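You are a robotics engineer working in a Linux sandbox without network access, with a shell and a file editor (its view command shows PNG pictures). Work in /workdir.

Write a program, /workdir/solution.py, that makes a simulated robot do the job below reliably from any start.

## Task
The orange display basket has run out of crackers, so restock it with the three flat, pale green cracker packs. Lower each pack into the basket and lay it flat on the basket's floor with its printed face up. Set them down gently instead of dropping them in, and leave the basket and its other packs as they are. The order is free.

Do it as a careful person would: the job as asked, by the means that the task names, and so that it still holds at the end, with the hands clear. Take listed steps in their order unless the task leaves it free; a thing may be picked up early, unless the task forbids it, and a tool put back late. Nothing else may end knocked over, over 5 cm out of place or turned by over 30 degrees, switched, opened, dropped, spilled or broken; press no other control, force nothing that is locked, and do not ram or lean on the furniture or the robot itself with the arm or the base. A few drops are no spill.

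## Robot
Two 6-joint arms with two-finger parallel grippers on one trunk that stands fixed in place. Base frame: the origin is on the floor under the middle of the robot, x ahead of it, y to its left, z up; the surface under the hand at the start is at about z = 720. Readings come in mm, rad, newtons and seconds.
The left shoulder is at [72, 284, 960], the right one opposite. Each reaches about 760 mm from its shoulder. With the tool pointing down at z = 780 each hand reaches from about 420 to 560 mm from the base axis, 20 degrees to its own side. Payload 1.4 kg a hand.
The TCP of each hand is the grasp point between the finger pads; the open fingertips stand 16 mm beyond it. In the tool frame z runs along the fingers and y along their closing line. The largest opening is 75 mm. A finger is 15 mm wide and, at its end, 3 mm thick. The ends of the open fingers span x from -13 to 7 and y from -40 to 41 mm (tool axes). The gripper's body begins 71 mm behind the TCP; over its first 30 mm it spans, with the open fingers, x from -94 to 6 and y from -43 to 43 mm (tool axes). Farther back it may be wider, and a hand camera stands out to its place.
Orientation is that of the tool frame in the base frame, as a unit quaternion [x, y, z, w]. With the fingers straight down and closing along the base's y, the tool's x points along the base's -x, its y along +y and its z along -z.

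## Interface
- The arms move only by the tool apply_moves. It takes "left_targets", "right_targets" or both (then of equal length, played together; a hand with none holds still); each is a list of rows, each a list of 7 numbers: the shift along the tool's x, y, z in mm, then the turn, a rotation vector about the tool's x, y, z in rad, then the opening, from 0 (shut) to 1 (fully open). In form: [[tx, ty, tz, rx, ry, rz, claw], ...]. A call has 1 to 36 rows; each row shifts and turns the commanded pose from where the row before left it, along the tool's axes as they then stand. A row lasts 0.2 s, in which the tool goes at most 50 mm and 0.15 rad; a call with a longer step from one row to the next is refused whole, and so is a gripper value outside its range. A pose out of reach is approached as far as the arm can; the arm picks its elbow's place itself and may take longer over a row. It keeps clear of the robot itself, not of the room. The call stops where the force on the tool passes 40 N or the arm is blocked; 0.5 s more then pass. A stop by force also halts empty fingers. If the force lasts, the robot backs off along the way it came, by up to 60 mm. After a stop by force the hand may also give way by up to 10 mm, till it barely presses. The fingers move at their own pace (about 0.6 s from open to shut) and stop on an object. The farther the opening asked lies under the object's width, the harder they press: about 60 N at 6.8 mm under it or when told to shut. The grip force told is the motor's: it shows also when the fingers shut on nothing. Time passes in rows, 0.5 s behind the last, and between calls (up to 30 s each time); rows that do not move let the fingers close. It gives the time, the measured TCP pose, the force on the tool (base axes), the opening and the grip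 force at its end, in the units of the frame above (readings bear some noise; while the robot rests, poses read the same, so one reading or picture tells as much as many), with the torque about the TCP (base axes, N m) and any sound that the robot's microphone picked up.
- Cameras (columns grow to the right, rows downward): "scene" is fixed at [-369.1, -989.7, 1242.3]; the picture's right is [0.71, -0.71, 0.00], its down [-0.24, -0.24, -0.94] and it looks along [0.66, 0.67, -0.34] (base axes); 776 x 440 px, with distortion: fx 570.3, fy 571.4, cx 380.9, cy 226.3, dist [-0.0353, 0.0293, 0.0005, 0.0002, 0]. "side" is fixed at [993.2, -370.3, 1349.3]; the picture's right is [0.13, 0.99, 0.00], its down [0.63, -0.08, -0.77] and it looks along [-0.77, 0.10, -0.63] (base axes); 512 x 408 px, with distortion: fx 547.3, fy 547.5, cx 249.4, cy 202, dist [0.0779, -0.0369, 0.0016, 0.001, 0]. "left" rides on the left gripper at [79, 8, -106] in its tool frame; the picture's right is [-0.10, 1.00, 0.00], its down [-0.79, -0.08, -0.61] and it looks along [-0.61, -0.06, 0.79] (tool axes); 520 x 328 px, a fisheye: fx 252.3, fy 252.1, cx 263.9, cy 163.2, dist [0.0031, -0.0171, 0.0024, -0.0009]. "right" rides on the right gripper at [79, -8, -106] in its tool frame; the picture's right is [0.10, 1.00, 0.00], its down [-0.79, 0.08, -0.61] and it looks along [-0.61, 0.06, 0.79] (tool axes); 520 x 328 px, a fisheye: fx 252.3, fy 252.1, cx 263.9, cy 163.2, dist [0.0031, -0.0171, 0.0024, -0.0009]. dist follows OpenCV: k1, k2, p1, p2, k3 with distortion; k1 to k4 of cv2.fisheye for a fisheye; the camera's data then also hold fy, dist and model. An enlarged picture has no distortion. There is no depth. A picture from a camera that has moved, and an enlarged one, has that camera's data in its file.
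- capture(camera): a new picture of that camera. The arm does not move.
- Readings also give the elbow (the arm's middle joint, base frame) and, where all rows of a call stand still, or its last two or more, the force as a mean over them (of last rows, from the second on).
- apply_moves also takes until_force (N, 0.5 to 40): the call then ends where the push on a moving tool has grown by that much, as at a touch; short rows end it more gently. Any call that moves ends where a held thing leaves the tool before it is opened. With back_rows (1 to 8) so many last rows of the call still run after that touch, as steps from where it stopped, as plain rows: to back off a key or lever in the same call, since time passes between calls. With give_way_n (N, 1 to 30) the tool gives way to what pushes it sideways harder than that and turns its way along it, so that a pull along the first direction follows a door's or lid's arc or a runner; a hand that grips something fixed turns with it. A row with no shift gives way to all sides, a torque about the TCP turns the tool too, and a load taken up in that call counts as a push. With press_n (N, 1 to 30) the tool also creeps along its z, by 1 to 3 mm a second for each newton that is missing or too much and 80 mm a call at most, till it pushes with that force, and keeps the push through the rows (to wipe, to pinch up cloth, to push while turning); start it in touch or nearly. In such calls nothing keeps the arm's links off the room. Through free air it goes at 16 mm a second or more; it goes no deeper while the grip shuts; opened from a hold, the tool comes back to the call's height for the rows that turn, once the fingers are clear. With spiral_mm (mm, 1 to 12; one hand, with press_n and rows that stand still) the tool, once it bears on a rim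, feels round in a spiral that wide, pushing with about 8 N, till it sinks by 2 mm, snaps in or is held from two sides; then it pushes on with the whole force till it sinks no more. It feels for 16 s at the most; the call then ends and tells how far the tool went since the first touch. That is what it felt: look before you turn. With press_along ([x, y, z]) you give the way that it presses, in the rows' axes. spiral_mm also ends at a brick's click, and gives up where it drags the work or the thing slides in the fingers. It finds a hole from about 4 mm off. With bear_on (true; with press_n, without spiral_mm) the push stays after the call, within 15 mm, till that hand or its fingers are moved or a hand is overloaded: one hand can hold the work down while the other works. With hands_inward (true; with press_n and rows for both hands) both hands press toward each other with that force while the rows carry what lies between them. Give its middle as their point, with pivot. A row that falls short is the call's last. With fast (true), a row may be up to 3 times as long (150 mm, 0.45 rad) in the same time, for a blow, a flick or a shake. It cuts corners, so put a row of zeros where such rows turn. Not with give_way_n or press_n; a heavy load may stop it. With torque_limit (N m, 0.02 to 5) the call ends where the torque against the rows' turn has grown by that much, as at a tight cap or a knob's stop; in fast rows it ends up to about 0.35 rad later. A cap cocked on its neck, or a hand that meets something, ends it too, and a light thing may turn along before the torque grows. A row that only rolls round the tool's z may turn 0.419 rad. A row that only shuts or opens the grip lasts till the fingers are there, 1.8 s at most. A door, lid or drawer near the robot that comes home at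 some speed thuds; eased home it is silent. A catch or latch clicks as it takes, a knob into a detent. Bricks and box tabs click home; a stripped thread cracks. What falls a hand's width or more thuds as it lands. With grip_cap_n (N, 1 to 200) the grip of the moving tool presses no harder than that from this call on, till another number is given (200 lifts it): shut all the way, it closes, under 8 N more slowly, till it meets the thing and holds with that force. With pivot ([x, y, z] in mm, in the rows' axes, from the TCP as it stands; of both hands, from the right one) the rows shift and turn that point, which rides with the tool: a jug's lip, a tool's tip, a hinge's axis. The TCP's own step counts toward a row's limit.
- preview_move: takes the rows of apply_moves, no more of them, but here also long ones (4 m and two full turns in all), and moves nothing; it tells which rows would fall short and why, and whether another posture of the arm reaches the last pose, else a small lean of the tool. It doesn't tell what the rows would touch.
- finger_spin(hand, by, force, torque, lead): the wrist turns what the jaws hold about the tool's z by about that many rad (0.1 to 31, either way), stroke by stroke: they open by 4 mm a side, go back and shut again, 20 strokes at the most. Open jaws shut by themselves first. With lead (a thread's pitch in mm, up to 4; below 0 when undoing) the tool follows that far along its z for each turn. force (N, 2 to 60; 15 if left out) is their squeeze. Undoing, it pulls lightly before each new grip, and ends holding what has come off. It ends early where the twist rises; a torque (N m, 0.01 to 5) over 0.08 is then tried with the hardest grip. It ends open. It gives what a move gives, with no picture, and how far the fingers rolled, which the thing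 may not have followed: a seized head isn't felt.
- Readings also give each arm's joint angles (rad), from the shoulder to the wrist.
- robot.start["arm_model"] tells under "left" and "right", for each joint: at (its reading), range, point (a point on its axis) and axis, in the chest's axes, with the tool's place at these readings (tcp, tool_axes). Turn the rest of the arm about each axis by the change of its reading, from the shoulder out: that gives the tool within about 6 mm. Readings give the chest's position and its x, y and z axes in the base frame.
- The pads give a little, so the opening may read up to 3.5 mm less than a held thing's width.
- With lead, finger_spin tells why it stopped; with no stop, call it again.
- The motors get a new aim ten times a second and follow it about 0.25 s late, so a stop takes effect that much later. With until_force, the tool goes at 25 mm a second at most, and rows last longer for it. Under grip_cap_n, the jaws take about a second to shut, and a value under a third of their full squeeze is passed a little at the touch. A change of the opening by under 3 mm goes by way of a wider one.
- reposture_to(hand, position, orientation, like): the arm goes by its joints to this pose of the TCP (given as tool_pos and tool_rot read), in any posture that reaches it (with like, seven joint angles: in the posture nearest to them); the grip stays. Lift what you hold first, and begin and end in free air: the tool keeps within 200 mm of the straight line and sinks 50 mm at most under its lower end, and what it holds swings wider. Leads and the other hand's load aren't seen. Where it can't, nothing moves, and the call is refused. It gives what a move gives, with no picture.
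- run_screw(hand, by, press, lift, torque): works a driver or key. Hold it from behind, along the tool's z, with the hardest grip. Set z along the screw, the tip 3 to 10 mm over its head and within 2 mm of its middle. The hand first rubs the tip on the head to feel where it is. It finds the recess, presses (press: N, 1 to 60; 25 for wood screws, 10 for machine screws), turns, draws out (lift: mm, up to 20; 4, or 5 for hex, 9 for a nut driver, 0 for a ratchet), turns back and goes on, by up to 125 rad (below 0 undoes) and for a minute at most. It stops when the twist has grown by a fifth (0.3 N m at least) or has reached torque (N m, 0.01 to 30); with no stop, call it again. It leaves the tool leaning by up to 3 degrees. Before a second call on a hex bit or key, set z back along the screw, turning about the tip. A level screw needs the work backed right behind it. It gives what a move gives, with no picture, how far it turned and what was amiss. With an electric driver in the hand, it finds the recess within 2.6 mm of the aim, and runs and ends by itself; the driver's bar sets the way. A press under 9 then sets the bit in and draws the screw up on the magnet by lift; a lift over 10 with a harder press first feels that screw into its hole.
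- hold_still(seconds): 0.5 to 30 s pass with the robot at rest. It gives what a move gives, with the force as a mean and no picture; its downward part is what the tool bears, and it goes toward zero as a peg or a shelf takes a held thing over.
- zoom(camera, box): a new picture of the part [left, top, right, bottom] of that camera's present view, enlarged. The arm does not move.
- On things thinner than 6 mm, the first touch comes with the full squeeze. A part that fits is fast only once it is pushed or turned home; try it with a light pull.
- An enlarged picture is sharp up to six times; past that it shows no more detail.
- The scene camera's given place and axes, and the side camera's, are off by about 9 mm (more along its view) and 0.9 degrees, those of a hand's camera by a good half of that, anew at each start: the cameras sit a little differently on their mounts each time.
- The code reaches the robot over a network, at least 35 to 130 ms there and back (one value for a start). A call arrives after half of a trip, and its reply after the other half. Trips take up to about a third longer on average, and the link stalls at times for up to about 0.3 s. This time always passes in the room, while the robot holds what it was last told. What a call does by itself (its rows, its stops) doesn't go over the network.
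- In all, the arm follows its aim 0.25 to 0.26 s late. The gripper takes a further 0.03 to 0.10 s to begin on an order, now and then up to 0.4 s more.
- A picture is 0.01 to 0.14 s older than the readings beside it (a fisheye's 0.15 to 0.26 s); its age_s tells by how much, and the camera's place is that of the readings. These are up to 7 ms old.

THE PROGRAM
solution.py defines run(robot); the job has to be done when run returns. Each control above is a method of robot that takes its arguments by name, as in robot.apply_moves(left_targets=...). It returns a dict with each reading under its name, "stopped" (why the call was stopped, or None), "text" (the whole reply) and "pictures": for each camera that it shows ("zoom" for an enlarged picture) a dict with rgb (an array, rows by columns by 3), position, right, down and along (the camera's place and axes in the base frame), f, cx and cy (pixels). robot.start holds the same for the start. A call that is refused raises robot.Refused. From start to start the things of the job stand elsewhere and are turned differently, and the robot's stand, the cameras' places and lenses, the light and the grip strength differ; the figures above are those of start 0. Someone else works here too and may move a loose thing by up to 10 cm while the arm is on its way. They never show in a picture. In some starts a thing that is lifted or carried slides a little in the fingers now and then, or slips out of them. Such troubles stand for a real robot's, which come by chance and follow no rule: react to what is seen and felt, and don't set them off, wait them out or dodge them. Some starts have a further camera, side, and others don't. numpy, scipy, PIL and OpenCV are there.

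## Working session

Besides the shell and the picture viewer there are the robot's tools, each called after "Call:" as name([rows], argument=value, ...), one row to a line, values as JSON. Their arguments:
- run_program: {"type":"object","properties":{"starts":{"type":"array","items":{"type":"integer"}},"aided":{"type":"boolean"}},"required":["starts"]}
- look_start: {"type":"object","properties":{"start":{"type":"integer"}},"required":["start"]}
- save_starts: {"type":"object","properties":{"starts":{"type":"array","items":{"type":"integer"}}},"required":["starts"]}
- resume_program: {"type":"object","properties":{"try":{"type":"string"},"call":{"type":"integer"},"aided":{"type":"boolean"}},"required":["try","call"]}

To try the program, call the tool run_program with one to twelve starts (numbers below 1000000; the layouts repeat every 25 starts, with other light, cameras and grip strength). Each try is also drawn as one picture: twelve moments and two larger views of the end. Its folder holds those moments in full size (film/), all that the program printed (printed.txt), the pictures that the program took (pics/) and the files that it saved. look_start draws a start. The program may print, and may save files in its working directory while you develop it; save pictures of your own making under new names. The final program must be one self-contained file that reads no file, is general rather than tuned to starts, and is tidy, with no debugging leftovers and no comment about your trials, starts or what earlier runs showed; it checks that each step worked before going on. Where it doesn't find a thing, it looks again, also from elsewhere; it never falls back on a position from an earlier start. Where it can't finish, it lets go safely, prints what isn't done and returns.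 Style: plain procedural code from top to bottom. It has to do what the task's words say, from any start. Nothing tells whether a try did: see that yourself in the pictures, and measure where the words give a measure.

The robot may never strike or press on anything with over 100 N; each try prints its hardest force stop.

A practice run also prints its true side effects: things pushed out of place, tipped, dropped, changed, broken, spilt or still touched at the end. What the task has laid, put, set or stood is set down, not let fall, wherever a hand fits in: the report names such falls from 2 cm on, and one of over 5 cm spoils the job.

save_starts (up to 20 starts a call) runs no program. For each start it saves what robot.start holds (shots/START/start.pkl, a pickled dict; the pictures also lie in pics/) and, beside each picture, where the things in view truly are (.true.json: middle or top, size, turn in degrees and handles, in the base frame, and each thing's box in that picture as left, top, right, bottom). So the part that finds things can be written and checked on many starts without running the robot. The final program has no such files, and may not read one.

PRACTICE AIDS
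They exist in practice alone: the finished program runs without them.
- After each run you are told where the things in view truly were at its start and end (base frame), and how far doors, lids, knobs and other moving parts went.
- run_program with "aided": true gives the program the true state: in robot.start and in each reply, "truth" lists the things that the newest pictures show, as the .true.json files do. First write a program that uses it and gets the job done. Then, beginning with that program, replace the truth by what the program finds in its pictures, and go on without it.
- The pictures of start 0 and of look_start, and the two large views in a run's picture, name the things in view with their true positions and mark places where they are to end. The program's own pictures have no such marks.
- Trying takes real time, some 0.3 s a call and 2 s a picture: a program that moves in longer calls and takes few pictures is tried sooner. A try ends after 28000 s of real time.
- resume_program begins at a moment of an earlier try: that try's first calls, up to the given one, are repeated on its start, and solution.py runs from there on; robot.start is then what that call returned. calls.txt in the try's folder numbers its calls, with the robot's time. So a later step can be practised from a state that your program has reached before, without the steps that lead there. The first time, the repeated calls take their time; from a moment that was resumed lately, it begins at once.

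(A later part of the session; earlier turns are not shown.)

```bash
cd /workdir && cat src/p2_vision.py
```

```text
# ---------------------------------------------------------------- pictures

def project(view, points):
    """Pixels at which points of the base frame show."""
    local = (np.asarray(points) - view["position"]) @ np.array([view["right"], view["down"], view["along"]]).T
    if view.get("model") == "fisheye":
        radius = np.maximum(np.hypot(local[..., 0], local[..., 1]), 1e-9)
        angle = np.minimum(np.arctan2(radius, local[..., 2]), 1.5)
        scale = angle * np.polyval([*view["dist"][::-1], 1.0], angle ** 2) / radius
    else:
        scale = 1 / np.maximum(local[..., 2], 1.0)
    return local[..., :2] * scale[..., None] * [view["f"], view.get("fy", view["f"])] + [view["cx"], view["cy"]]


def sample(image, pixels):
    return map_coordinates(image, [pixels[..., 1], pixels[..., 0]], order=1, output=np.float32)


def in_sight(view, pixels):
    return sample(view["clear"], pixels) > 0.99


def disc(size):
    return cv2.getStructuringElement(cv2.MORPH_ELLIPSE, (size, size))


def ramp(values, zero, one):
    return np.clip((values - zero) / (one - zero), 0, 1)


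def table_gains(rgb):
    """Gains that make the table, the largest pale surface in the picture, a neutral grey."""
    colours = rgb.reshape(-1, 3).astype(float)
    high, low = colours.max(axis=1), colours.min(axis=1)
    pale = (high > 0.7 * np.percentile(high, 85)) & (high < 252) & (low > 0.7 * high)
    if pale.sum() < 500:
        return np.ones(3)
    tint = np.median(colours[pale] / colours[pale, 1:2], axis=0)
    return tint.max() / tint


def make_view(picture, tcp, axes, width, gains, mount_shift, held=()):
    """A hand picture with balanced colours, its true place on the hand and a mask of what the hand leaves clear."""
    view = dict(picture, tcp=tcp, axes=axes, position=picture["position"] + axes @ mount_shift)
    ceiling = np.where(picture["rgb"].max(axis=2, keepdims=True) < 250, np.inf, 255)  # glare stays white
    view["colour"] = cv2.GaussianBlur(np.float32(np.minimum(picture["rgb"] * gains, ceiling)), (0, 0), 0.8)
    clear = np.ones(picture["rgb"].shape[:2], np.uint8)
    if view.get("model") == "fisheye":
        rows, columns = np.indices(clear.shape)
        clear[np.hypot(columns - view["cx"], rows - view["cy"]) > 1.02 * view["f"]] = 0
    for solid in [*finger_solids(width), *held]:
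        cv2.fillConvexPoly(clear, cv2.convexHull(np.int32(project(view, tcp + solid @ axes.T))), 0)
    view["clear"] = cv2.erode(clear, disc(7))
    red, green, blue = cv2.split(view["colour"])
    over_red, over_blue = (green - red) / (green + 10), (green - blue) / (green + 10)
    view["green"] = (ramp(np.minimum(over_red, 0.02 + 1.4 * over_blue), 0.01, 0.12)
                     * ramp(np.maximum(over_red, over_blue), 0.55, 0.4) * ramp(green, 35, 60))
    return view


def warm_colours(view):
    """How much each pixel is the yellow orange of the basket, and how much a red orange."""
    red, green, blue = cv2.split(view["colour"])
    hue = (green - blue) / np.maximum(red - blue, 1)
    strong = ramp((red - blue) / (red + 10), 0.3, 0.7) * ramp(red, 35, 65)
    return strong * ramp(hue, 0.44, 0.52) * ramp(hue, 1.15, 1.05), strong * ramp(hue, 0.47, 0.41)


def solid_orange(view):
    return cv2.morphologyEx(warm_colours(view)[0], cv2.MORPH_OPEN, disc(7))


def mount_shift_from(pictures, tcp, axes):
    """How far the camera sits off its given place (tool axes), or None if the open fingertips aren't clear.

    The pictures are enlarged ones from different places, so that only the fingers are dark in all of them.
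    """
    picture = pictures[-1]
    light = cv2.GaussianBlur(np.float32(np.max([each["rgb"] for each in pictures], axis=(0, 3))), (0, 0), 0.8)
    rays = []
    for corner in TIP_CORNERS:
        left, top = np.int32(project(picture, tcp + axes @ corner)) - 50
        window = light[top:top + 150, left:left + 100]
        finger, behind = np.percentile(window[-50:], 15), np.median(window[:50])
        dark = cv2.morphologyEx(np.uint8(window < 0.55 * finger + 0.45 * behind), cv2.MORPH_OPEN, disc(3))
        labels = cv2.connectedComponents(dark)[1]
        rows, columns = np.nonzero(labels == np.bincount(labels[-1], dark[-1]).argmax())
        if rows.min() == 0 or np.ptp(columns[rows <= rows.min() + 8]) > 24:
            return None
        column, row = left + columns[rows <= rows.min() + 2].mean(), top + rows.min() - 0.5
        ray = (picture["along"] * picture["f"] + picture["right"] * (column - picture["cx"])
               + picture["down"] * (row - picture["cy"]))
        rays.append(unit(ray @ axes))
    across = [np.eye(3) - np.outer(ray, ray) for ray in rays]
    eye = np.linalg.solve(sum(across), sum(a @ corner for a, corner in zip(across, TIP_CORNERS)))
    shift = eye - (picture["position"] - tcp) @ axes
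    misses = np.linalg.norm(across[0] @ (eye - TIP_CORNERS[0]))
    return shift if misses < 1.2 and np.linalg.norm(shift) < 25 else None


# ---------------------------------------------------------------- finding things

def shown_at(view, place, tilt, points):
    """Pixels of a thing's own points, when it seems tilted about the TCP by that turn."""
    return project(view, (to_base(place, points) - view["tcp"]) @ turn(tilt).T + view["tcp"])


def edge_normals(at, further, outside):
    normals = unit(further - at)[:, ::-1] * [1, -1]
    return normals * np.sign(np.sum(normals * (outside - at), axis=1, keepdims=True))


def fit_shape(view, image, edges_of, guess, reaches, height_doubt=6.0, tilt_doubt=0.04):
    """Pull a shape's edges onto the steps in image, searching as many mm to each side as reaches lists.

    Gives the place, the tilt (a turn about the TCP by which the thing seems off level; for a level
    thing it is the error of the hand's reading), and the shares of the edges that are seen and matched.
    """
    def pixels(state, points):
        return shown_at(view, state[:4], [*state[4:], 0], points)

    prior = np.array([*guess[:4], 0.0, 0.0])
    doubt = np.array([40, 40, height_doubt, 0.4, tilt_doubt, tilt_doubt])
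    state = prior
    for reach in reaches:
        eye = to_local(state, (view["position"] - view["tcp"]) @ turn([*state[4:], 0]) + view["tcp"])
        points, tangents, outward = edges_of(eye, lambda local: pixels(state, local))
        at = pixels(state, points)
        normals = edge_normals(at, pixels(state, points + tangents), pixels(state, points + outward))
        scale = view["f"] / np.median(np.linalg.norm(points - eye, axis=1))
        span = max(reach * scale, 3.0)
        offsets = np.arange(-span, span + 0.1, 0.25)
        probes = at[:, None] + offsets[:, None] * normals[:, None]
        before, after = probes - 2 * normals[:, None], probes + 2 * normals[:, None]
        steps = (sample(image, before) - sample(image, after)) * in_sight(view, before) * in_sight(view, after)
        best = np.argmax(steps * (1 - 0.4 * (offsets / span) ** 2), axis=1)
        strength = steps[np.arange(len(at)), best]
        weights = np.maximum(steps - 0.6 * strength[:, None], 0) * (np.abs(offsets - offsets[best, None]) < 4) + 1e-9
        found = at + normals * (weights @ offsets / weights.sum(axis=1))[:, None]
        seen = in_sight(view, at - 3 * normals) & in_sight(view, at + 3 * normals)
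        used = seen & (strength > 0.25)
        noise = max(0.15 * span, 0.8)

        def misses(change):
            return np.sum((pixels(prior + change * doubt, points) - found) * normals, axis=1)[used] / noise

        def cost(change):
            miss = misses(change)
            return np.concatenate([0.6 * np.sign(miss) * np.sqrt(np.log1p(miss ** 2)), change])

        change = least_squares(cost, (state - prior) / doubt, method="lm", max_nfev=150).x
        state = prior + change * doubt
    matched = np.sum(np.abs(misses(change)) < 2)
    return {"place": state[:4], "tilt": np.array([*state[4:], 0.0]), "seen": seen.mean(), "matched": matched / len(at)}


def fit_pack(view, guess, **doubts):
    """The pack near guess, or None if the picture doesn't bear it out."""
    fit = fit_shape(view, view["green"], lambda eye, _: pack_edges(eye), guess, (14, 8, 4, 3), **doubts)
    face = shown_at(view, fit["place"], fit["tilt"], grid(range(-40, 41, 4), range(-28, 29, 4), [PACK_THICK]))
    red, green, _ = [np.median(sample(plane, face)) for plane in cv2.split(view["colour"])]
    pale = red >= 0.77 * green
    return fit if pale and fit["matched"] > max(0.4, 0.6 * fit["seen"]) else None


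def find_packs(view, level):
    """All packs that the view shows lying flat at about that height."""
    cell = 4.0
    xs, ys = np.meshgrid(np.arange(150, 900, cell), np.arange(-800, 300, cell))
    pixels = project(view, np.stack([xs, ys, np.full_like(xs, level + 8)], axis=-1))
    green = sample(view["green"], pixels) * in_sight(view, pixels)
    reach = np.arange(-20, 21) * cell
    around = grid(reach, reach, [0])[:, [1, 0, 2]]
    yaws = np.radians(np.arange(0, 180, 10))
    scores = []
    for yaw in yaws:
        outside = np.max(np.abs((around @ yawed(yaw))[:, :2]) - PACK_HALF, axis=1).reshape(len(reach), -1)
        inside, ring = (outside < 0) * (1.0 + (outside > -12)), (outside > 3) & (outside < 15)
        scores.append(cv2.filter2D(green, -1, np.float32(inside / inside.sum() - ring / ring.sum())))
    score, which = np.max(scores, axis=0), np.argmax(scores, axis=0)
    packs = []
    for _ in range(8):
        peak = np.unravel_index(score.argmax(), score.shape)
        if score[peak] < 0.3:
            break
        score[np.hypot(xs - xs[peak], ys - ys[peak]) < 58] = 0
        fits = [fit_pack(view, [xs[peak], ys[peak], level, yaws[which[peak]] + extra]) for extra in (0, np.pi / 2)]
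        packs += sorted(filter(None, fits), key=lambda fit: -fit["matched"])[:1]
    return distinct(packs)


def distinct(packs):
    """Keep the best sighting of each pack."""
    kept = []
    for pack in sorted(packs, key=lambda fit: -fit["matched"]):
        if all(np.linalg.norm(pack["place"][:2] - other["place"][:2]) > 50 for other in kept):
            kept.append(pack)
    return kept


def fit_basket(view, guess):
    """The basket near guess, or None if the picture doesn't bear it out."""
    orange = solid_orange(view)
    patches = basket_patches()
    points, tangents, outward = basket_edges()

    def drawn(pixels):
        solid = np.zeros_like(view["clear"])
        for patch in np.int32(np.round(pixels(patches))):
            cv2.fillConvexPoly(solid, patch, 1)
        return solid

    def open_edges(_, pixels):
        solid, at = drawn(pixels), pixels(points)
        normals = edge_normals(at, pixels(points + tangents), pixels(points + outward))
        is_open = sample(solid, at + 4 * normals) + sample(solid, at + 9 * normals) < 0.5
        return points[is_open], tangents[is_open], outward[is_open]

    fit = fit_shape(view, orange, open_edges, [*guess[:2], TABLE_Z, guess[3]], (30, 22, 14, 9, 7))
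    solid = drawn(lambda local: shown_at(view, fit["place"], fit["tilt"], local)) * view["clear"]
    fit["overlap"] = np.sum(solid * orange) / (np.sum(np.maximum(solid, orange * view["clear"])) + 1)
    return fit if fit["overlap"] > 0.4 and fit["matched"] > max(0.1, 0.4 * fit["seen"]) else None


def find_basket(view):
    """Search the whole table for the basket's lip, then fit the likeliest places."""
    orange = cv2.GaussianBlur(solid_orange(view) * view["clear"], (0, 0), 7)
    foot, outward, heights = basket_foot(36)
    lip = foot + heights * (UP + BASKET_FLARE * outward) + outward * BASKET_LIP / 2
    rings = np.stack([lip, lip + 45 * outward, foot * 0.7])
    centres = grid(np.arange(300, 720, 20), np.arange(-360, 260, 20), [TABLE_Z])
    guesses = []
    for yaw in np.radians(np.arange(0, 360, 6)):
        on, beyond, within = sample(orange, project(view, centres[:, None, None] + rings @ yawed(yaw).T)).sum(axis=2).T
        score = on - beyond - 0.5 * within
        guesses.append((score.max(), [*centres[score.argmax()], yaw]))
    peaks = [guess for i, guess in enumerate(guesses) if guesses[i - 1][0] <= guess[0] >= guesses[(i + 1) % len(guesses)][0]]
    fits = [fit_basket(view, place) for _, place in sorted(peaks, reverse=True)[:6]]
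    return max(filter(None, fits), key=lambda fit: fit["overlap"], default=None)


def find_stock(sightings):
    """Top points (basket frame) of the red and the lilac packs in the basket, from (view, basket fit) pairs."""
    xs, ys = np.meshgrid(np.arange(-184.0, 185, 2), np.arange(-146.0, 147, 2))
    hits, looks = np.zeros((2, 2, *xs.shape))
    for view, fit in sightings:
        glare = np.all(view["rgb"] > np.maximum(0.9 * view["rgb"].max(axis=(0, 1)), 190), axis=2)
        shown = []
        for height in (*STOCK_HEIGHTS, 25):
            pixels = shown_at(view, fit["place"], fit["tilt"], np.stack([xs, ys, np.full_like(xs, height - 3)], axis=-1))
            red, green, blue = [cv2.GaussianBlur(sample(plane, pixels), (0, 0), 1.5) for plane in cv2.split(view["colour"])]
            usable = in_sight(view, pixels) & (sample(np.uint8(glare), pixels) < 0.1)
            is_red = (red - blue > 0.45 * red) & (green - blue < 0.5 * (red - blue))
            shown.append((usable, is_red, (green - blue) / (green + 10)))
        low_usable, low_red, low_yellow = shown[2]
        standing = cv2.morphologyEx(np.uint8(low_red | (low_yellow < 0.1) | ~low_usable), cv2.MORPH_CLOSE, disc(9))
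        for kind, on_top in enumerate([shown[0][1], shown[1][2] < 0]):
            looks[kind] += shown[kind][0]
            hits[kind] += shown[kind][0] * on_top * standing
    red, lilac = np.uint8(hits > 0.3 * looks)
    red = cv2.morphologyEx(cv2.morphologyEx(red, cv2.MORPH_CLOSE, disc(3)), cv2.MORPH_OPEN, disc(7))
    lilac = cv2.morphologyEx(lilac, cv2.MORPH_OPEN, disc(3))
    _, labels, blobs, _ = cv2.connectedComponentsWithStats(cv2.dilate(red | lilac, disc(37)))
    large = blobs[labels, cv2.CC_STAT_AREA] > 3500
    lilac = cv2.dilate(lilac * large, np.ones((1, 13), np.uint8))  # their thin sealed ends hardly show
    taken = cv2.morphologyEx(red * large | lilac, cv2.MORPH_CLOSE, np.ones((31, 1), np.uint8)) > 0
    return np.column_stack([xs[taken], ys[taken], np.take(STOCK_HEIGHTS, lilac[taken])])
```

```bash
cd /workdir && cat src/p3_planning.py src/p4_motion.py
```

```text
# ---------------------------------------------------------------- planning

def arm_sizes(start, side):
    """Link lengths and joint zeros of an arm, whose second to fourth joints bend in one plane."""
    model = start["arm_model"][side]
    points, axes, angles = np.array(model["point"]), np.array(model["axis"]), model["at"]
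    tool = np.array(model["tool_axes"])
    out = np.cross(axes[1], UP)
    wrist = points[5] + axes[5] * ((points[6] - points[5]) @ axes[5])
    links = np.array([points[3] - points[1], points[4] - points[3], wrist - points[4]])
    slopes = [np.arctan2(link[2], link @ out) for link in (links[0], links[1], tool[2])]
    return {"base": np.array([*points[0][:2], points[1][2]]) + start["chest position"],
            "offset": (points[1] - points[0]) @ out, "lengths": np.linalg.norm(links, axis=1),
            "wrist": tool @ (wrist - model["tcp"]), "range": np.array(model["range"])[[0, 1, 3, 4, 5, 6]],
            "zeros": np.array([angles[1], angles[3], angles[4]]) + np.diff([0, *slopes])}


def arm_plane(sizes, tcps, axes):
    """For each TCP: the arm's outward direction, the last link's slope and normal, and the span of the two long links."""
    wrists = tcps + axes @ sizes["wrist"] - sizes["base"]
    out = unit(wrists * [1, 1, 0])
    slope = np.arctan2(axes[2, 2], out @ axes[:, 2])[..., None]
    span = wrists - sizes["lengths"][2] * (np.cos(slope) * out + np.sin(slope) * UP) - sizes["offset"] * out
    return out, slope, np.cos(slope) * UP - np.sin(slope) * out, span


def within_reach(sizes, tcps, axes, spare=0.1):
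    """Which of the TCPs the arm reaches with these tool axes, with some travel to spare in every joint."""
    upper, fore, _ = sizes["lengths"]
    out, slope, normal, span = arm_plane(sizes, tcps, axes)
    length = np.linalg.norm(span, axis=1)
    bend = np.arccos(np.clip((length ** 2 - upper ** 2 - fore ** 2) / (2 * upper * fore), -1, 1))
    lift = np.arcsin(span[:, 2] / length) + np.arctan2(fore * np.sin(bend), upper + fore * np.cos(bend))
    bends = sizes["zeros"] + np.column_stack([-lift, bend, lift - bend - slope[:, 0]])
    angles = np.column_stack([np.arctan2(out[:, 1], out[:, 0]), bends, np.arccos(np.cross(UP, out) @ axes[:, 2]),
                              np.arctan2(normal @ axes[:, 1], -normal @ axes[:, 0])])
    travel = np.minimum(angles - sizes["range"][:, 0], sizes["range"][:, 1] - angles).min(axis=1)
    return (travel > spare) & (bend > 0.2 + 2 * spare)


def pulled_in(sizes, tcps, axes):
    """The TCPs, each drawn toward the shoulder as far as it lies beyond the arm's reach."""
    drawn = np.array(tcps, float, ndmin=2)
    inward = -arm_plane(sizes, drawn, axes)[0]
    beyond = np.ones(len(drawn), bool)
    for _ in range(40):
        beyond[beyond] = ~within_reach(sizes, drawn[beyond], axes, spare=0.03)
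        if not beyond.any():
            break
        drawn[beyond] += 4 * inward[beyond]
    return drawn.reshape(np.shape(tcps))


def basket_tops():
    """Points on the basket's walls and lip."""
    foot, outward, heights = basket_foot(3)
    rim = foot + heights * (UP + BASKET_FLARE * outward)
    shares = np.linspace(0, 1, 9)[:, None, None]
    return np.vstack([*(foot + shares * (rim - foot)), *(rim + shares * BASKET_LIP * outward)])


def room_over(tops):
    """A grid of distances to the nearest obstacle, each of which reaches from its top point down to the table."""
    heights = np.full(ROOM_CELLS[:2], -1.0)
    cells = np.clip(np.int32(np.round((tops - ROOM_CORNER) / ROOM_CELL)), 0, ROOM_CELLS - 1)
    np.maximum.at(heights, (cells[:, 0], cells[:, 1]), cells[:, 2])
    return distance_transform_edt(np.arange(ROOM_CELLS[2]) > heights[..., None]) * ROOM_CELL


def room_at(room, points):
    return map_coordinates(room, np.moveaxis((points - ROOM_CORNER) / ROOM_CELL, -1, 0), order=1, mode="nearest")


def hand_clearance(sizes, room, tcps, axes, width):
    """The least gap to the obstacles while the hand comes down to each TCP; negative where it can't."""
    balls = hand_balls(width)
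    gaps = np.where(within_reach(sizes, tcps, axes), 99.0, -99.0)
    for height in (0, 50, 100, 150):
        clear = gaps > 0
        way = pulled_in(sizes, tcps[clear] + UP * height, axes)
        motors = way + axes @ sizes["wrist"] + WRIST_MOTOR[0] * arm_plane(sizes, way, axes)[2]
        centres = np.concatenate([way[:, None] + balls[:, :3] @ axes.T, motors[:, None]], axis=1)
        gaps[clear] = np.minimum(gaps[clear], np.min(room_at(room, centres) - [*balls[:, 3], WRIST_MOTOR[1]], axis=1))
    return gaps


def grip_point(places, axes, ahead):
    """The TCP at which the fingertips stand level with a pack's underside, so far ahead of its middle."""
    forward = np.cross(axes[:, 1], UP)
    lowest = (TIP_OUTLINE @ axes[2]).min()
    return places[..., :3] + ahead * forward - axes @ TIP_OUTLINE.mean(axis=0) * [1, 1, 0] - UP * lowest


def pack_gaps(places, others):
    """The gap between each of the first packs and each of the others."""
    def one_way(a, b):
        shift, yaw = b[None, :, :2] - a[:, None, :2], a[:, None, 3]
        along = np.abs(shift[..., 0] * np.cos(yaw) + shift[..., 1] * np.sin(yaw))
        across = np.abs(shift[..., 1] * np.cos(yaw) - shift[..., 0] * np.sin(yaw))
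        cos, sin = np.abs(np.cos(b[:, 3] - yaw)), np.abs(np.sin(b[:, 3] - yaw))
        return np.maximum(along - PACK_HALF[0] * (1 + cos) - PACK_HALF[1] * sin,
                          across - PACK_HALF[1] * (1 + cos) - PACK_HALF[0] * sin)

    return np.maximum(one_way(places, others), one_way(others, places).T)


def free_slots(sizes, room, basket):
    """Ways to lay a pack on the basket's floor: rows of place, lean, grip ahead of the middle and least gap."""
    found = []
    for quarter in range(4):
        half = FLOOR_HALF - PACK_HALF[::(-1) ** quarter] - 6
        local = grid(np.linspace(-half[0], half[0], 45), np.linspace(-half[1], half[1], 25), [FLOOR_Z - TABLE_Z])
        heading = basket[3] + quarter * np.pi / 2
        places = np.column_stack([to_base(basket, local), np.full(len(local), heading)])
        outline = along_loop(PACK_HULL[[0, 1, 3, 2]], 16)[0] @ yawed(heading).T
        pack_gap = room_at(room, places[:, None, :3] + outline).min(axis=1)
        places, pack_gap = places[pack_gap > 0], pack_gap[pack_gap > 0]
        for lean, ahead in itertools.product(LEANS, GRIPS_AHEAD):
            axes = hand_axes(heading, lean)
            gap = np.minimum(pack_gap, hand_clearance(sizes, room, grip_point(places, axes, ahead), axes, OPENING))
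            found.append(np.column_stack([places, np.tile([lean, ahead], (len(places), 1)), gap])[gap > 0])
    return np.vstack(found)


def next_slot(slots, laid, count):
    """The slot that leaves the most room for laying count packs in all beside those that lie there."""
    worth = slots[:, 6] - 8 * np.abs(slots[:, 4] - 0.15) - 0.1 * np.abs(slots[:, 5])
    slots, worth = slots[np.argsort(-worth)], -np.sort(-worth)
    best = np.unique(np.round(slots[:, :2], 1), axis=0, return_index=True)[1]
    slots, worth = slots[best], worth[best]
    for margin in np.arange(30, 0, -1.0):
        spacing = 10 + margin / 2
        fit = slots[(worth > margin) & np.all(pack_gaps(slots, laid) > spacing, axis=1)]
        apart = np.float32(pack_gaps(fit, fit) > spacing)
        ways = [fit[:, 6], apart.sum(axis=1), (apart @ apart * apart).sum(axis=1)][count - 1]
        if np.any(ways > 0):
            return fit[np.argmax(ways)]
    return None


def outside_packs(points, packs):
    """How far each point lies outside the nearest of the packs, seen from above."""
    gaps = [np.max(np.abs(to_local(pack, points)[..., :2]) - PACK_HALF, axis=-1) for pack in packs]
    return np.min([np.full(np.shape(points)[:-1], 99.0), *gaps], axis=0)


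def grip_margins(sizes, room, places, others, lean, ahead):
    """The room to spare in gripping a pack at each of the places, whose yaw is the hand's heading."""
    axes = hand_axes(places[0, 3], lean)
    fingers = places[:, None, :3] + grid(ahead + np.array([-12, 0, 14]), [-42, 42], [0]) @ yawed(places[0, 3]).T
    return np.minimum(hand_clearance(sizes, room, grip_point(places, axes, ahead), axes, OPENING) - 16,
                      outside_packs(fingers, others).min(axis=1) - 5)


def both_ways(place):
    """A pack's place with either end taken as its front."""
    return [np.array([*place[:3], nearest_yaw(place[3], like)]) for like in (-np.pi / 2, np.pi / 2)]


def plan_grip(sizes, room, pack, others, lean, ahead):
    """The pack's place, with the yaw at which the hand can grip it; None if there is none."""
    ways = [way for way in both_ways(pack) if grip_margins(sizes, room, way[None], others, lean, ahead)[0] > 0]
    return min(ways, key=lambda way: abs(way[3]), default=None)


def plan_slide(sizes, room, pack, others, lean, ahead):
    """How to slide a pack to where it can be gripped: heading, lean, fingertips' offset and shift; or None."""
    shifts = grid(np.arange(-300, 101, 15), np.arange(-180, 121, 15), [0])
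    shifts = shifts[np.argsort(np.linalg.norm(shifts, axis=1))]
    ends = pack[:3] + shifts
    good = (ends[:, 0] >= min(pack[0], SAFE_CORNER[0])) & (ends[:, 1] >= min(pack[1], SAFE_CORNER[1]))
    good &= np.any([np.all([grip_margins(sizes, room, way + np.pad(shifts + error, [(0, 0), (0, 1)]), others, lean, ahead) > 0
                            for error in ([0, 0, 0], [35, 0, 0], [0, 18, 0], [-10, -10, 0])], axis=0)
                    for way in both_ways(pack)], axis=0)
    for share in np.linspace(0, 1, 9):
        passing = pack + np.pad(shifts * share, [(0, 0), (0, 1)])
        good &= np.all(pack_gaps(passing, others) >= np.minimum(pack_gaps(pack[None], others) - 2, 6), axis=1)
    bearing = np.arctan2(*(pack[:2] - sizes["base"][:2])[::-1])
    for back, swing, tip_lean in itertools.product((0, 12, 20), (0, 0.4, -0.4, 0.8, -0.8, 1.2, 1.6), SLIDE_LEANS):
        axes = hand_axes(bearing + swing, tip_lean)
        press = grip_point(pack, axes, -back) + UP * PACK_THICK
        free = good.copy()
        for share in (0, 0.3, 0.6, 1):
            free[free] = hand_clearance(sizes, room, press + share * shifts[free], axes, SLIDE_OPENING) > 16
        if free.any():
            return bearing + swing, tip_lean, -back, shifts[np.argmax(free)]
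    return None


# ---------------------------------------------------------------- moving and looking

def take_hand(robot, side):
    """The state of one hand: where it is (tcp, axes), where it is told to be (aim, aim_axes) and its grip."""
    hand = {"robot": robot, "side": side, "claw": 1.0, "sizes": arm_sizes(robot.start, side),
            "gains": np.ones(3), "mount_shift": np.zeros(3), "held": []}
    read(hand, robot.start)
    hand["aim"], hand["aim_axes"] = hand["tcp"], hand["axes"]
    return hand


def read(hand, reply):
    hand["tcp"] = np.array(reply[hand["side"] + "_tool_pos"], float)
    hand["axes"] = Rotation.from_quat(reply[hand["side"] + "_tool_rot"]).as_matrix()
    hand["width"] = reply[hand["side"] + "_width"]


def follow(hand, poses, step=35.0, rest=1, **options):
    """Lead the aim through poses, pairs of TCP and axes. Tells whether the arm went without being stopped."""
    rows = []
    for tcp, axes in poses:
        shift, spin = tcp - hand["aim"], turn_vector(hand["aim_axes"].T @ axes)
        count = int(max(np.linalg.norm(shift) / step, np.linalg.norm(spin) / 0.14)) + 1
        for row in range(count):
            now = hand["aim_axes"] @ turn(spin * row / count)
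            rows.append(np.concatenate([shift @ now / count, spin / count, [hand["claw"]]]).tolist())
        hand["aim"], hand["aim_axes"] = tcp, axes
    rows += [[0.0] * 6 + [hand["claw"]]] * rest
    for first in range(0, len(rows), 36):
        reply = hand["robot"].apply_moves(**{hand["side"] + "_targets": rows[first:first + 36]}, **options)
        read(hand, reply)
        if reply["stopped"] or "out of reach" in reply["text"]:
            print("The arm didn't get to its aim:", reply["stopped"] or "it is out of reach")
            hand["aim"], hand["aim_axes"] = hand["tcp"], hand["axes"]
            return False
    return True


def steer(hand, tcp, axes, step=20.0):
    """Move the aim by as much as the measured TCP is off, which makes up for the joints' sag and friction."""
    return follow(hand, [(hand["aim"] + tcp - hand["tcp"], axes)], step)


def set_claw(hand, opening):
    hand["claw"] = opening / OPENING
    follow(hand, [], rest=2, grip_cap_n=GRIP_FORCE)


def rise(hand, height, step=25.0):
    """Go up to that height, as straight as the arm's reach allows."""
    heights = np.linspace(hand["aim"][2], max(height, hand["aim"][2]), 5)[1:]
    way = pulled_in(hand["sizes"], grid(hand["aim"][:1], hand["aim"][1:2], heights), hand["aim_axes"])
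    return follow(hand, [(tcp, hand["aim_axes"]) for tcp in way], step)


def travel(hand, tcp, axes):
    """Go to a pose above the basket's rim, turning the hand by way of straight ahead."""
    if hand["aim"][2] < CARRY_Z - 1 and not rise(hand, CARRY_Z):
        return False
    swing = heading_of(axes) - heading_of(hand["aim_axes"])
    bow = turn_vector((yawed(swing) @ hand["aim_axes"]).T @ axes)
    count = int(max(np.linalg.norm(tcp - hand["aim"]) / 30, (abs(swing) + np.linalg.norm(bow)) / 0.13)) + 1
    poses = []
    for share in np.linspace(0, 1, count + 1)[1:]:
        between = yawed(swing * share) @ hand["aim_axes"] @ turn(bow * share)
        poses.append((pulled_in(hand["sizes"], hand["aim"] + (tcp - hand["aim"]) * share, between), between))
    return follow(hand, poses, rest=2)


def sink(hand, tcp, axes):
    """Come down to a pose in stages. Tells whether nothing was in the way."""
    for height in np.linspace(hand["tcp"][2], tcp[2], int(abs(hand["tcp"][2] - tcp[2]) / 45) + 2)[1:]:
        stage = pulled_in(hand["sizes"], [*tcp[:2], height], axes)
        if not steer(hand, stage, axes) or np.linalg.norm(hand["tcp"] - hand["aim"]) > 22:
            return False
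    return True


def touch_down(hand, ground, axes):
    """Lower the TCP in small steps toward ground until the hand bears lightly on something near that height."""
    heights = [hand["tcp"][2]]
    while len(heights) < 25 and heights[-1] > ground[2] - 20:
        drift = (ground - hand["tcp"]) * [0.7, 0.7, 0]
        if not follow(hand, [(hand["aim"] + drift - 3.5 * UP, axes)], rest=0):
            return False
        heights.append(hand["tcp"][2])
        dbg('    td', (hand["tcp"] - ground) @ yawed(heading_of(axes)), hand["tcp"] - hand["aim"])
        if len(heights) > 3 and heights[-4] - heights[-1] < 2:
            return abs(heights[-1] - ground[2]) < 14
    return False


def lift_off(hand):
    """Draw the fingertips straight up, against the sideways jump of the joints as they reverse."""
    start, axes = hand["tcp"], hand["aim_axes"]
    outward = arm_plane(hand["sizes"], start, axes)[0]
    unloaded = np.array([*hand["aim"][:2], start[2] - 3])
    follow(hand, [(unloaded, axes), (unloaded + 6 * outward + 10 * UP, axes)], step=6, rest=0)
    dbg('    up', (hand["tcp"] - start) @ yawed(heading_of(hand['axes'])))
    for _ in range(6):
        follow(hand, [(hand["aim"] + (start - hand["tcp"]) * [0.7, 0.7, 0] + 7 * UP, axes)], rest=0)
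        dbg('    up', (hand["tcp"] - start) @ yawed(heading_of(hand['axes'])))
        if hand["tcp"][2] > start[2] + PACK_THICK:
            break
    rise(hand, hand["aim"][2] + 35)


def enlarged(hand):
    """An enlarged picture of the fingertips and what lies between them."""
    lens = hand["robot"].start["pictures"][hand["side"]]
    half = 0.42 * lens["f"]
    box = [int(value) for value in (lens["cx"] - half, 0, lens["cx"] + half, 2 * half)]
    return hand["robot"].zoom(camera=hand["side"], box=box)["pictures"]["zoom"]


def look(hand):
    picture = hand["robot"].capture(camera=hand["side"])["pictures"][hand["side"]]
    return make_view(picture, hand["tcp"], hand["axes"], hand["width"], hand["gains"], hand["mount_shift"], hand["held"])
```

```bash
cd /workdir && cat src/p5_job.py; cat dev/lg.py dev/tv.py dev/lay.py dev/tp.py dev/t8.py
```

```text
# ---------------------------------------------------------------- the job

TABLE_VIEWS = [(320, -440, 990, 0.0, 0.0), (430, -440, 970, 0.0, 0.15), (230, -420, 990, 0.0, -0.1),
               (330, -560, 970, -0.6, 0.1), (530, -380, 945, 0.0, 0.35)]
BASKET_VIEWS = [(390, -100, 975, 0.0, 0.1), (300, -100, 990, 0.0, 0.0), (450, -200, 950, 1.3, 0.1), (330, 0, 960, 0.6, 0.2)]


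def look_from(hand, x, y, z, heading, lean):
    travel(hand, np.array([x, y, z], float), hand_axes(heading, lean))
    return look(hand)


def calibrate(hand):
    """Learn the camera's colour cast from the table, and how it sits on the hand from the fingertips."""
    pictures = []
    for pose in TABLE_VIEWS:
        hand["gains"] = table_gains(look_from(hand, *pose)["rgb"])
        pictures.append(enlarged(hand))
        shift = mount_shift_from(pictures, hand["tcp"], hand["axes"])
        if len(pictures) > 1 and shift is not None:
            hand["mount_shift"] = shift
            keep('cal', (hand['gains'], shift)); dbg('cal', hand['gains'] * 100, shift)
            return True
    return False


def locate_basket(hand):
    for pose in BASKET_VIEWS:
        view = look_from(hand, *pose)
        fit = find_basket(view)
        if fit:
            return view, fit
    return None


def view_basket(hand, basket, heading):
    """Look down into the basket from one side. Gives the view and the basket's fit, if it is there."""
    x, y, _ = basket[:3] + yawed(heading) @ [-60, 0, 0]
    view = look_from(hand, x, y, CARRY_Z + 10, heading, 0.05)
    return view, fit_basket(view, basket)


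def packs_in_basket(view, fit):
    """Places, in the basket's frame, of the packs that the view shows in it."""
    places = [in_basket_frame(fit["place"], pack["place"]) for pack in find_packs(view, FLOOR_Z)]
    return [place for place in places if np.all(np.abs(place[:2]) < BASKET_HALF)]


def in_basket_frame(basket, place):
    return np.array([*to_local(basket, place[:3]), place[3] - basket[3]])


def in_base_frame(basket, places):
    places = np.reshape(places, (-1, 4))
    return np.column_stack([to_base(basket, places[:, :3]), places[:, 3] + basket[3]])


def survey_table(hand, basket, wanted):
    """Places of the packs outside the basket, nearest first. Looks from elsewhere while some are missing."""
    packs = []
    for pose in TABLE_VIEWS:
        seen = find_packs(look_from(hand, *pose), TABLE_Z)
        packs = distinct(packs + [fit for fit in seen if np.any(np.abs(to_local(basket, fit["place"][:3])[:2]) > BASKET_HALF)])
        if sum(fit["matched"] > 0.65 for fit in packs) >= wanted:
            break
    return np.reshape(sorted([*fit["place"][:2], TABLE_Z, fit["place"][3]] for fit in packs), (-1, 4))


def home_in(hand, place, pose_for, heights):
    """Come down over a pack, finding it anew at each height. Gives its last fit, or None if it is gone."""
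    fit = {"place": place, "tilt": np.zeros(3)}
    tcp, axes = pose_for(fit)
    if not travel(hand, np.array([*tcp[:2], CARRY_Z]), axes):
        return None
    for height in heights:
        if not sink(hand, tcp + UP * height, axes):
            return None
        fit = fit_pack(look(hand), fit["place"])
        dbg('  home', height, fit and (fit['place'][:3], np.degrees(fit['place'][3:]), np.degrees(fit['tilt'][:2]), round(float(fit['matched']), 2), (pose_for(fit)[0] - hand['tcp']) @ yawed(heading_of(axes))))
        if not fit or np.linalg.norm(fit["place"][:2] - place[:2]) > 35:
            return None
        tcp, axes = pose_for(fit)
    return fit


def slide(hand, place, heading, lean, ahead, shift):
    """Set the fingertips on a pack and draw it over the table."""
    def pose_for(fit):
        axes = hand_axes(heading, lean)
        return grip_point(fit["place"], axes, ahead) + UP * PACK_THICK, turn(fit["tilt"]) @ axes

    fit = home_in(hand, place, pose_for, np.geomspace(np.interp(lean, [0.3, 0.75], [100, 40]), 18, 3))
    if fit:
        tcp, axes = pose_for(fit)
        set_claw(hand, SLIDE_OPENING)
        if touch_down(hand, tcp, axes):
            n = int(np.linalg.norm(shift) / 30) + 1
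            for _ in range(n):
                follow(hand, [(hand["aim"] + shift / n, axes)], step=12, rest=0)
                dbg('    slide', hand['tcp'], hand['tcp'] - hand['aim'], _R[0].log[-1][2]['right_force'])
        lift_off(hand)
        set_claw(hand, OPENING)


def holding(hand):
    return abs(hand["width"] - 2 * PACK_HALF[1] + 1.5) < 4.5


def pick(hand, place, lean, ahead):
    """Grip a pack by its long sides and lift it. Tells whether it is in the hand."""
    def pose_for(fit):
        axes = hand_axes(fit["place"][3], lean)
        return grip_point(fit["place"], axes, ahead), turn(fit["tilt"]) @ axes

    fit = home_in(hand, place, pose_for, np.geomspace(np.interp(lean, [0.3, 0.75], [110, 50]), 29, 3))
    if not fit:
        return False
    tcp, axes = pose_for(fit)
    down = touch_down(hand, tcp, axes)
    fit = fit_pack(look(hand), fit["place"])
    off = (pose_for(fit)[0] - hand["tcp"]) @ yawed(heading_of(axes)) if fit else None
    dbg('  down', down, off, fit and np.degrees(turn_vector(hand['axes'].T @ pose_for(fit)[1])))
    if down and fit and np.all(np.abs(off) < [10, 5, 7]):
        set_claw(hand, 0)
        dbg('  grip', hand['width'])
        if not holding(hand):
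            set_claw(hand, OPENING)
    lift_off(hand)
    return holding(hand)


def check_hold(hand, lean, ahead):
    """The pack's fit in the hand."""
    level = hand["axes"] @ hand_axes(0, lean).T
    offset = grip_point(np.zeros(3), hand_axes(0, lean), ahead)
    hand["held"] = []
    view = look(hand)
    view = dict(view, tcp=np.zeros(3), position=(view["position"] - hand["tcp"]) @ level,
                **{key: view[key] @ level for key in ("right", "down", "along")})
    fit = fit_pack(view, [*-offset, 0.0], tilt_doubt=0.15)
    dbg('  hold', hand['width'], fit and (fit['place'][:3] + offset, np.degrees(fit['place'][3:]), np.degrees(fit['tilt'][:2]), round(float(fit['matched']), 2)))
    hand["held"] = [(PACK_HULL * 1.1 - offset) @ hand_axes(0, lean)]
    return fit


def lay(hand, basket, slot, lean, ahead):
    """Lower the held pack onto a place (basket frame) on the basket's floor, and let go."""
    fit = {"place": basket, "tilt": np.zeros(3)}

    def pose_for(fit):
        place = in_base_frame(fit["place"], slot)[0]
        axes = hand_axes(place[3], lean)
        return grip_point(place, axes, ahead), turn(fit["tilt"]) @ axes

    check_hold(hand, lean, ahead)
    tcp, axes = pose_for(fit)
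    travel(hand, np.array([*tcp[:2], CARRY_Z]), axes)
    check_hold(hand, lean, ahead)
    for height in (140, 85, 25):
        if not holding(hand):
            return False
        new = fit_basket(look(hand), fit["place"])
        keep('laybasket', (new, hand['held']))
        dbg('  basket', new and (new['place'][:3], np.degrees(new['place'][3:]), np.degrees(new['tilt'][:2]), np.array([new['seen'], new['matched'], new['overlap']]) * 100, pose_for(new)[0] - tcp))
        fit = (height == 140 and new) or fit
        tcp, axes = pose_for(fit)
        if not sink(hand, tcp + UP * height, axes):
            dbg('  blocked')
    down = touch_down(hand, tcp, axes)
    dbg('  floor', down, hand['tcp'] - tcp)
    keep('floor', (hand['tcp'], hand['axes'], tcp, basket, slot, lean, ahead, fit))
    set_claw(hand, OPENING)
    hand["held"] = []
    lift_off(hand)
    return True


def run(robot):
    left = take_hand(robot, "left")
    rise(left, 1000)
    travel(left, np.array([300.0, 300.0, 1000.0]), hand_axes(0))

    hand = take_hand(robot, "right")
    sizes = hand["sizes"]
    calibrate(hand)
    sightings = [locate_basket(hand)]
    sightings += [view_basket(hand, sightings[0][1]["place"], heading) for heading in (-1.0, 1.4)]
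    sightings = [(view, fit) for view, fit in sightings if fit]
    stock = find_stock(sightings)
    keep('stock', stock)
    basket = np.array([*sightings[0][1]["place"][:2], TABLE_Z, sightings[0][1]["place"][3]])
    laid = []
    for _ in range(10):
        room = room_over(to_base(basket, np.vstack([basket_tops(), stock])))
        slot = next_slot(free_slots(sizes, room, basket), in_base_frame(basket, laid), PACK_COUNT - len(laid))
        lean, ahead = slot[4:6]
        dbg('slot', in_basket_frame(basket, slot), slot)
        packs = survey_table(hand, basket, PACK_COUNT - len(laid))
        dbg('packs', packs.ravel())
        choices = [(pack, np.delete(packs, i, axis=0)) for i, pack in enumerate(packs)]
        grips = [plan_grip(sizes, room, pack, others, lean, ahead) for pack, others in choices]
        grips = [grip for grip in grips if grip is not None]
        if grips:
            if pick(hand, grips[0], lean, ahead):
                keep('slot', in_basket_frame(basket, slot))
                lay(hand, basket, in_basket_frame(basket, slot), lean, ahead)
                view, fit = view_basket(hand, basket, np.clip(heading_of(hand["axes"]), -1, 1.4))
                laid = packs_in_basket(view, fit)
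                dbg('laid', np.ravel(laid))
                keep('laid', (laid, fit))
            set_claw(hand, OPENING)
            hand["held"] = []
        else:
            for pack, others in choices:
                plan = plan_slide(sizes, room, pack, others, lean, ahead)
                dbg('slide plan', pack, plan)
                if plan:
                    slide(hand, pack, *plan)
                    break
        if len(laid) == PACK_COUNT or not len(packs):
            break
from lay import *
def load(path):
    log,kept=pickle.load(open(path+'/log.pkl','rb')); out={}
    for i,(n,k,r) in enumerate(log):
        if 'right_tool_pos' in r: last=r
        c=r.get('pictures',{}).get('right') or r.get('pictures',{}).get('zoom')
        if c is not None: out[i]=(c,np.array(last['right_tool_pos']),Rotation.from_quat(last['right_tool_rot']).as_matrix(),last['right_width'])
    return log,kept,out
import pickle,sys,time,json,glob
exec(open('../src/p1_geometry.py').read()+open('../src/p2_vision.py').read()+open('../src/p3_planning.py').read())
np.set_printoptions(precision=1,suppress=True,linewidth=200)
def truth(s):
    T={}
    for f in glob.glob(f'/workdir/shots/{s}/pics/*.true.json'):
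        for t in json.load(open(f))['things']: T[(t['name'],tuple(t.get('centre',t.get('top'))))]=t
    return [np.array([*t['centre'][:2],720,np.radians(t['yaw'])]) for t in T.values() if t['name']=='cracker pack'],[np.array([*t['top'][:2],720,np.radians(t['yaw'])]) for t in T.values() if t['name']=='orange display basket'][0]
def pics(path):
    out=[]
    for tag,r,_ in pickle.load(open(path,'rb')):
        if 'right_tool_pos' in r: last=r
        c=r['pictures'].get('right') or (r['pictures'].get('zoom') if tag[:2] in('hz','zr') else None)
        if c is not None: out.append((tag,c,np.array(last['right_tool_pos']),Rotation.from_quat(last['right_tool_rot']).as_matrix(),last['right_width']))
    return out
def drawfit(im,view,fit,edges,col=(0,0,255)):
    eye=to_local(fit['place'],view['position'])
    for u in project(view,(to_base(fit['place'],edges(eye)[0])-view['tcp'])@turn(fit['tilt']).T+view['tcp']): cv2.circle(im,tuple(np.int32(u*16)),12,col,-1,cv2.LINE_AA,4)
if __name__=='__main__':
  ims=[]
  for s in (0,1,13,9):
    P=pics(f'../runs/005_start{s}/log.pkl'); TP,TB=truth(s)
    gains=table_gains([p for p in P if p[0]=='survey'][1][1]['rgb'])
    sh=[mount_shift_from(*p[1:4]) for p in P if p[0][:2]=='hz']; print('==',s,gains*100,sh)
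    sh=np.median([x for x in sh if x is not None],0)
    sights=[]
    for tag,c,p,R,w in P:
        v=make_view(c,p,R,w,gains,sh); t=time.time()
        if tag in('basket',):
            f=find_basket(v); sights.append((v,f))
            print(tag,f and ((f['place']-TB)[:3],round((np.degrees(f['place'][3]-TB[3])+180)%360-180,1),np.degrees(f['tilt'][:2]),round(f['seen'],2),round(f['matched'],2)).__repr__().replace('np.float64','').replace('array',''),round(time.time()-t,1))
        elif tag!='start':
            F=find_packs(v,720); o=''
            for f in F:
                i=np.argmin([np.linalg.norm(f['place'][:2]-q[:2]) for q in TP]); q=TP[i]
                o+=f" | {i} {(f['place']-q)[:3]} {np.degrees(nearest_yaw(f['place'][3],q[3])-q[3]):.1f} {np.degrees(f['tilt'][:2])} {f['seen']:.2f} {f['matched']:.2f}"
            print(tag,o)
            if tag[:2]=='hz':
                im=c['rgb'][:,:,::-1].copy()
                for f in F: drawfit(im,v,f,pack_edges)
                ims.append(im[100:480,70:450])
    st=find_stock([sights[i] for i in (0,2,3)]); im=np.zeros((380,380,3),np.uint8)
    for x,y,z in st: cv2.circle(im,(int(x)+190,190-int(y)),2,(255,128,255) if z>70 else (0,100,255),-1)
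    cv2.line(im,(150,0),(150,380),(255,255,255)); cv2.rectangle(im,(96,296),(188,307),(255,255,255))
    ims.append(im)
  ims+=[ims[0]*0]*(-len(ims)%5)
  cv2.imwrite('a.png',np.vstack([np.hstack(ims[i:i+5]) for i in range(0,len(ims),5)]))
from tv import *
def things(s):
    T={}
    for f in glob.glob(f'/workdir/shots/{s}/pics/*.true.json'):
        for t in json.load(open(f))['things']: T[(t['name'],tuple(t.get('centre',t.get('top'))))]=t
    return list(T.values())
STARTS=[s if s!=2 else 27 for s in range(25)]
if __name__=='__main__':
  for s in STARTS:
    TP,TB=truth(s); T=things(s)
    o=' '.join(f"({p[0]:.0f},{p[1]:.0f},{np.degrees(nearest_yaw(p[3],0)):.0f})" for p in sorted(TP,key=lambda p:p[0]))
    oth=' '.join(f"{t['name'][:6]}{tuple(int(v) for v in t['centre'][:2])}" for t in T if 'centre' in t and t['name'] in('spray bottle','kitchen scale'))
    print(s,f"B({TB[0]:.0f},{TB[1]:.0f},{np.degrees(TB[3]):.0f})",o,oth)
  print(sorted({(t['name'],tuple(t.get('size',()))) for s in STARTS for t in things(s)}))
from lay import *
def true_stock():
    return np.vstack([grid(np.arange(-168,-48,4),np.arange(-104,116,4),[61]),grid(np.arange(-160,-40,4),np.arange(-104,-72,4),[61]),grid(np.arange(-94,-1,4),[-116,-112,-108,-105],[74]),grid(np.arange(-190,-98,4),np.arange(-142,-105,4),[74])])
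def basket_tops():
    foot,outward,heights=basket_foot(3)
    rim=foot+heights*(UP+BASKET_FLARE*outward)
    return np.vstack([foot+(rim-foot)*s for s in np.linspace(0,1,9)]+[rim+outward*w for w in np.linspace(0,BASKET_LIP,9)])
if __name__=='__main__':
  sizes=arm_sizes(pickle.load(open('../shots/0/start.pkl','rb')),'right')
  for s in STARTS:
    TP,TB=truth(s); t=time.time()
    room=room_over(to_base(TB,np.vstack([basket_tops(),true_stock()]))); t1=time.time()
    slots=free_slots(sizes,room,TB); t2=time.time()
    laid=np.zeros((0,7)); o=''
    for n in (3,2,1):
        sl=next_slot(slots,laid,n)
        if sl is None: o+=' NONE'; break
        laid=np.vstack([laid,sl]); o+=f" | {to_local(TB,sl[:3])[:2].round()} h{(np.degrees(sl[3])+180)%360-180:.0f} l{sl[4]} a{sl[5]:.0f} gap {sl[6]:.0f}"
    g=pack_gaps(laid,laid); 
    print(s,TB[:2],round(np.degrees(TB[3])),o,g[np.triu_indices(len(laid),1)],f"{t1-t:.1f} {t2-t1:.1f} {time.time()-t2:.1f}")
from lg import *
def stock_im(st):
    im=np.zeros((300,380,3),np.uint8)
    for x,y,z in st: cv2.circle(im,(int(x)+190,150-int(y)),1,(255,128,255) if z>70 else (0,100,255),-1)
    for r in [(-168,-104,-49,116),(-160,-104,-41,-72),(-94,-117,-2,-105),(-190,-142,-98,-105),(-189,-149,189,149)]: cv2.rectangle(im,(r[0]+190,150-r[1]),(r[2]+190,150-r[3]),(0,255,0))
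    return im
if __name__=='__main__':
    S=pickle.load(open('sight.pkl','rb'))
    cv2.imwrite('a.png',cv2.resize(np.vstack([np.hstack([stock_im(find_stock(x)) for x in [[y] for y in S[s]]+[S[s]]]) for s in S]),None,fx=.7,fy=.7,interpolation=cv2.INTER_AREA))
```

```bash
cd /workdir; ls runs/008_start21 runs/008_start21/pics | head -40; cat dev/t7.py
```

```text
runs/008_start21:
calls.txt
dbg.txt
film
film.png
log.pkl
pics
printed.txt
solution.py

runs/008_start21/pics:
000_left.json
000_left.png
000_right.json
000_right.png
000_scene.json
000_scene.png
000_side.json
000_side.png
005_right.json
005_right.png
006_zoom.json
006_zoom.png
008_right.json
008_right.png
009_zoom.json
009_zoom.png
012_right.json
012_right.png
014_right.json
014_right.png
017_right.json
017_right.png
019_right.json
019_right.png
025_right.json
025_right.png
029_right.json
029_right.png
031_right.json
from lg import *
ims=[]; S={}
for s in (21,13,11,14,3,19):
    log,kept,P=load(f'../runs/006_start{s}'); TP,TB=truth(s)
    Z=[P[i] for t,i,_ in kept if t=='tips']
    sh=mount_shift_from([z[0] for z in Z],*Z[-1][1:3])
    print(s,sh,[mount_shift_from([z[0]],*z[1:3]) for z in Z])
    gains=[x for t,i,x in kept if t=='cal'][0][0]; row=[]; S[s]=[]
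    for t,i,f in kept:
        if t=='basket':
            v=make_view(*P[i],gains,sh); f=fit_basket(v,f['place']); S[s].append((v,f))
            print('   ',(f['place']-TB)[:3],np.degrees(f['tilt'][:2]),round(f['overlap'],2))
            xs,ys=np.meshgrid(np.arange(-190,190),np.arange(150,-150,-1)); px=shown_at(v,f['place'],f['tilt'],np.stack([xs,ys,xs*0+6],-1))
            row.append(cv2.remap(np.uint8(v['colour'])[:,:,::-1]*v['clear'][...,None],np.float32(px),None,cv2.INTER_LINEAR))
    ims.append(np.hstack(row))
cv2.imwrite('a.png',np.vstack(ims)); pickle.dump(S,open('sight.pkl','wb'))
```

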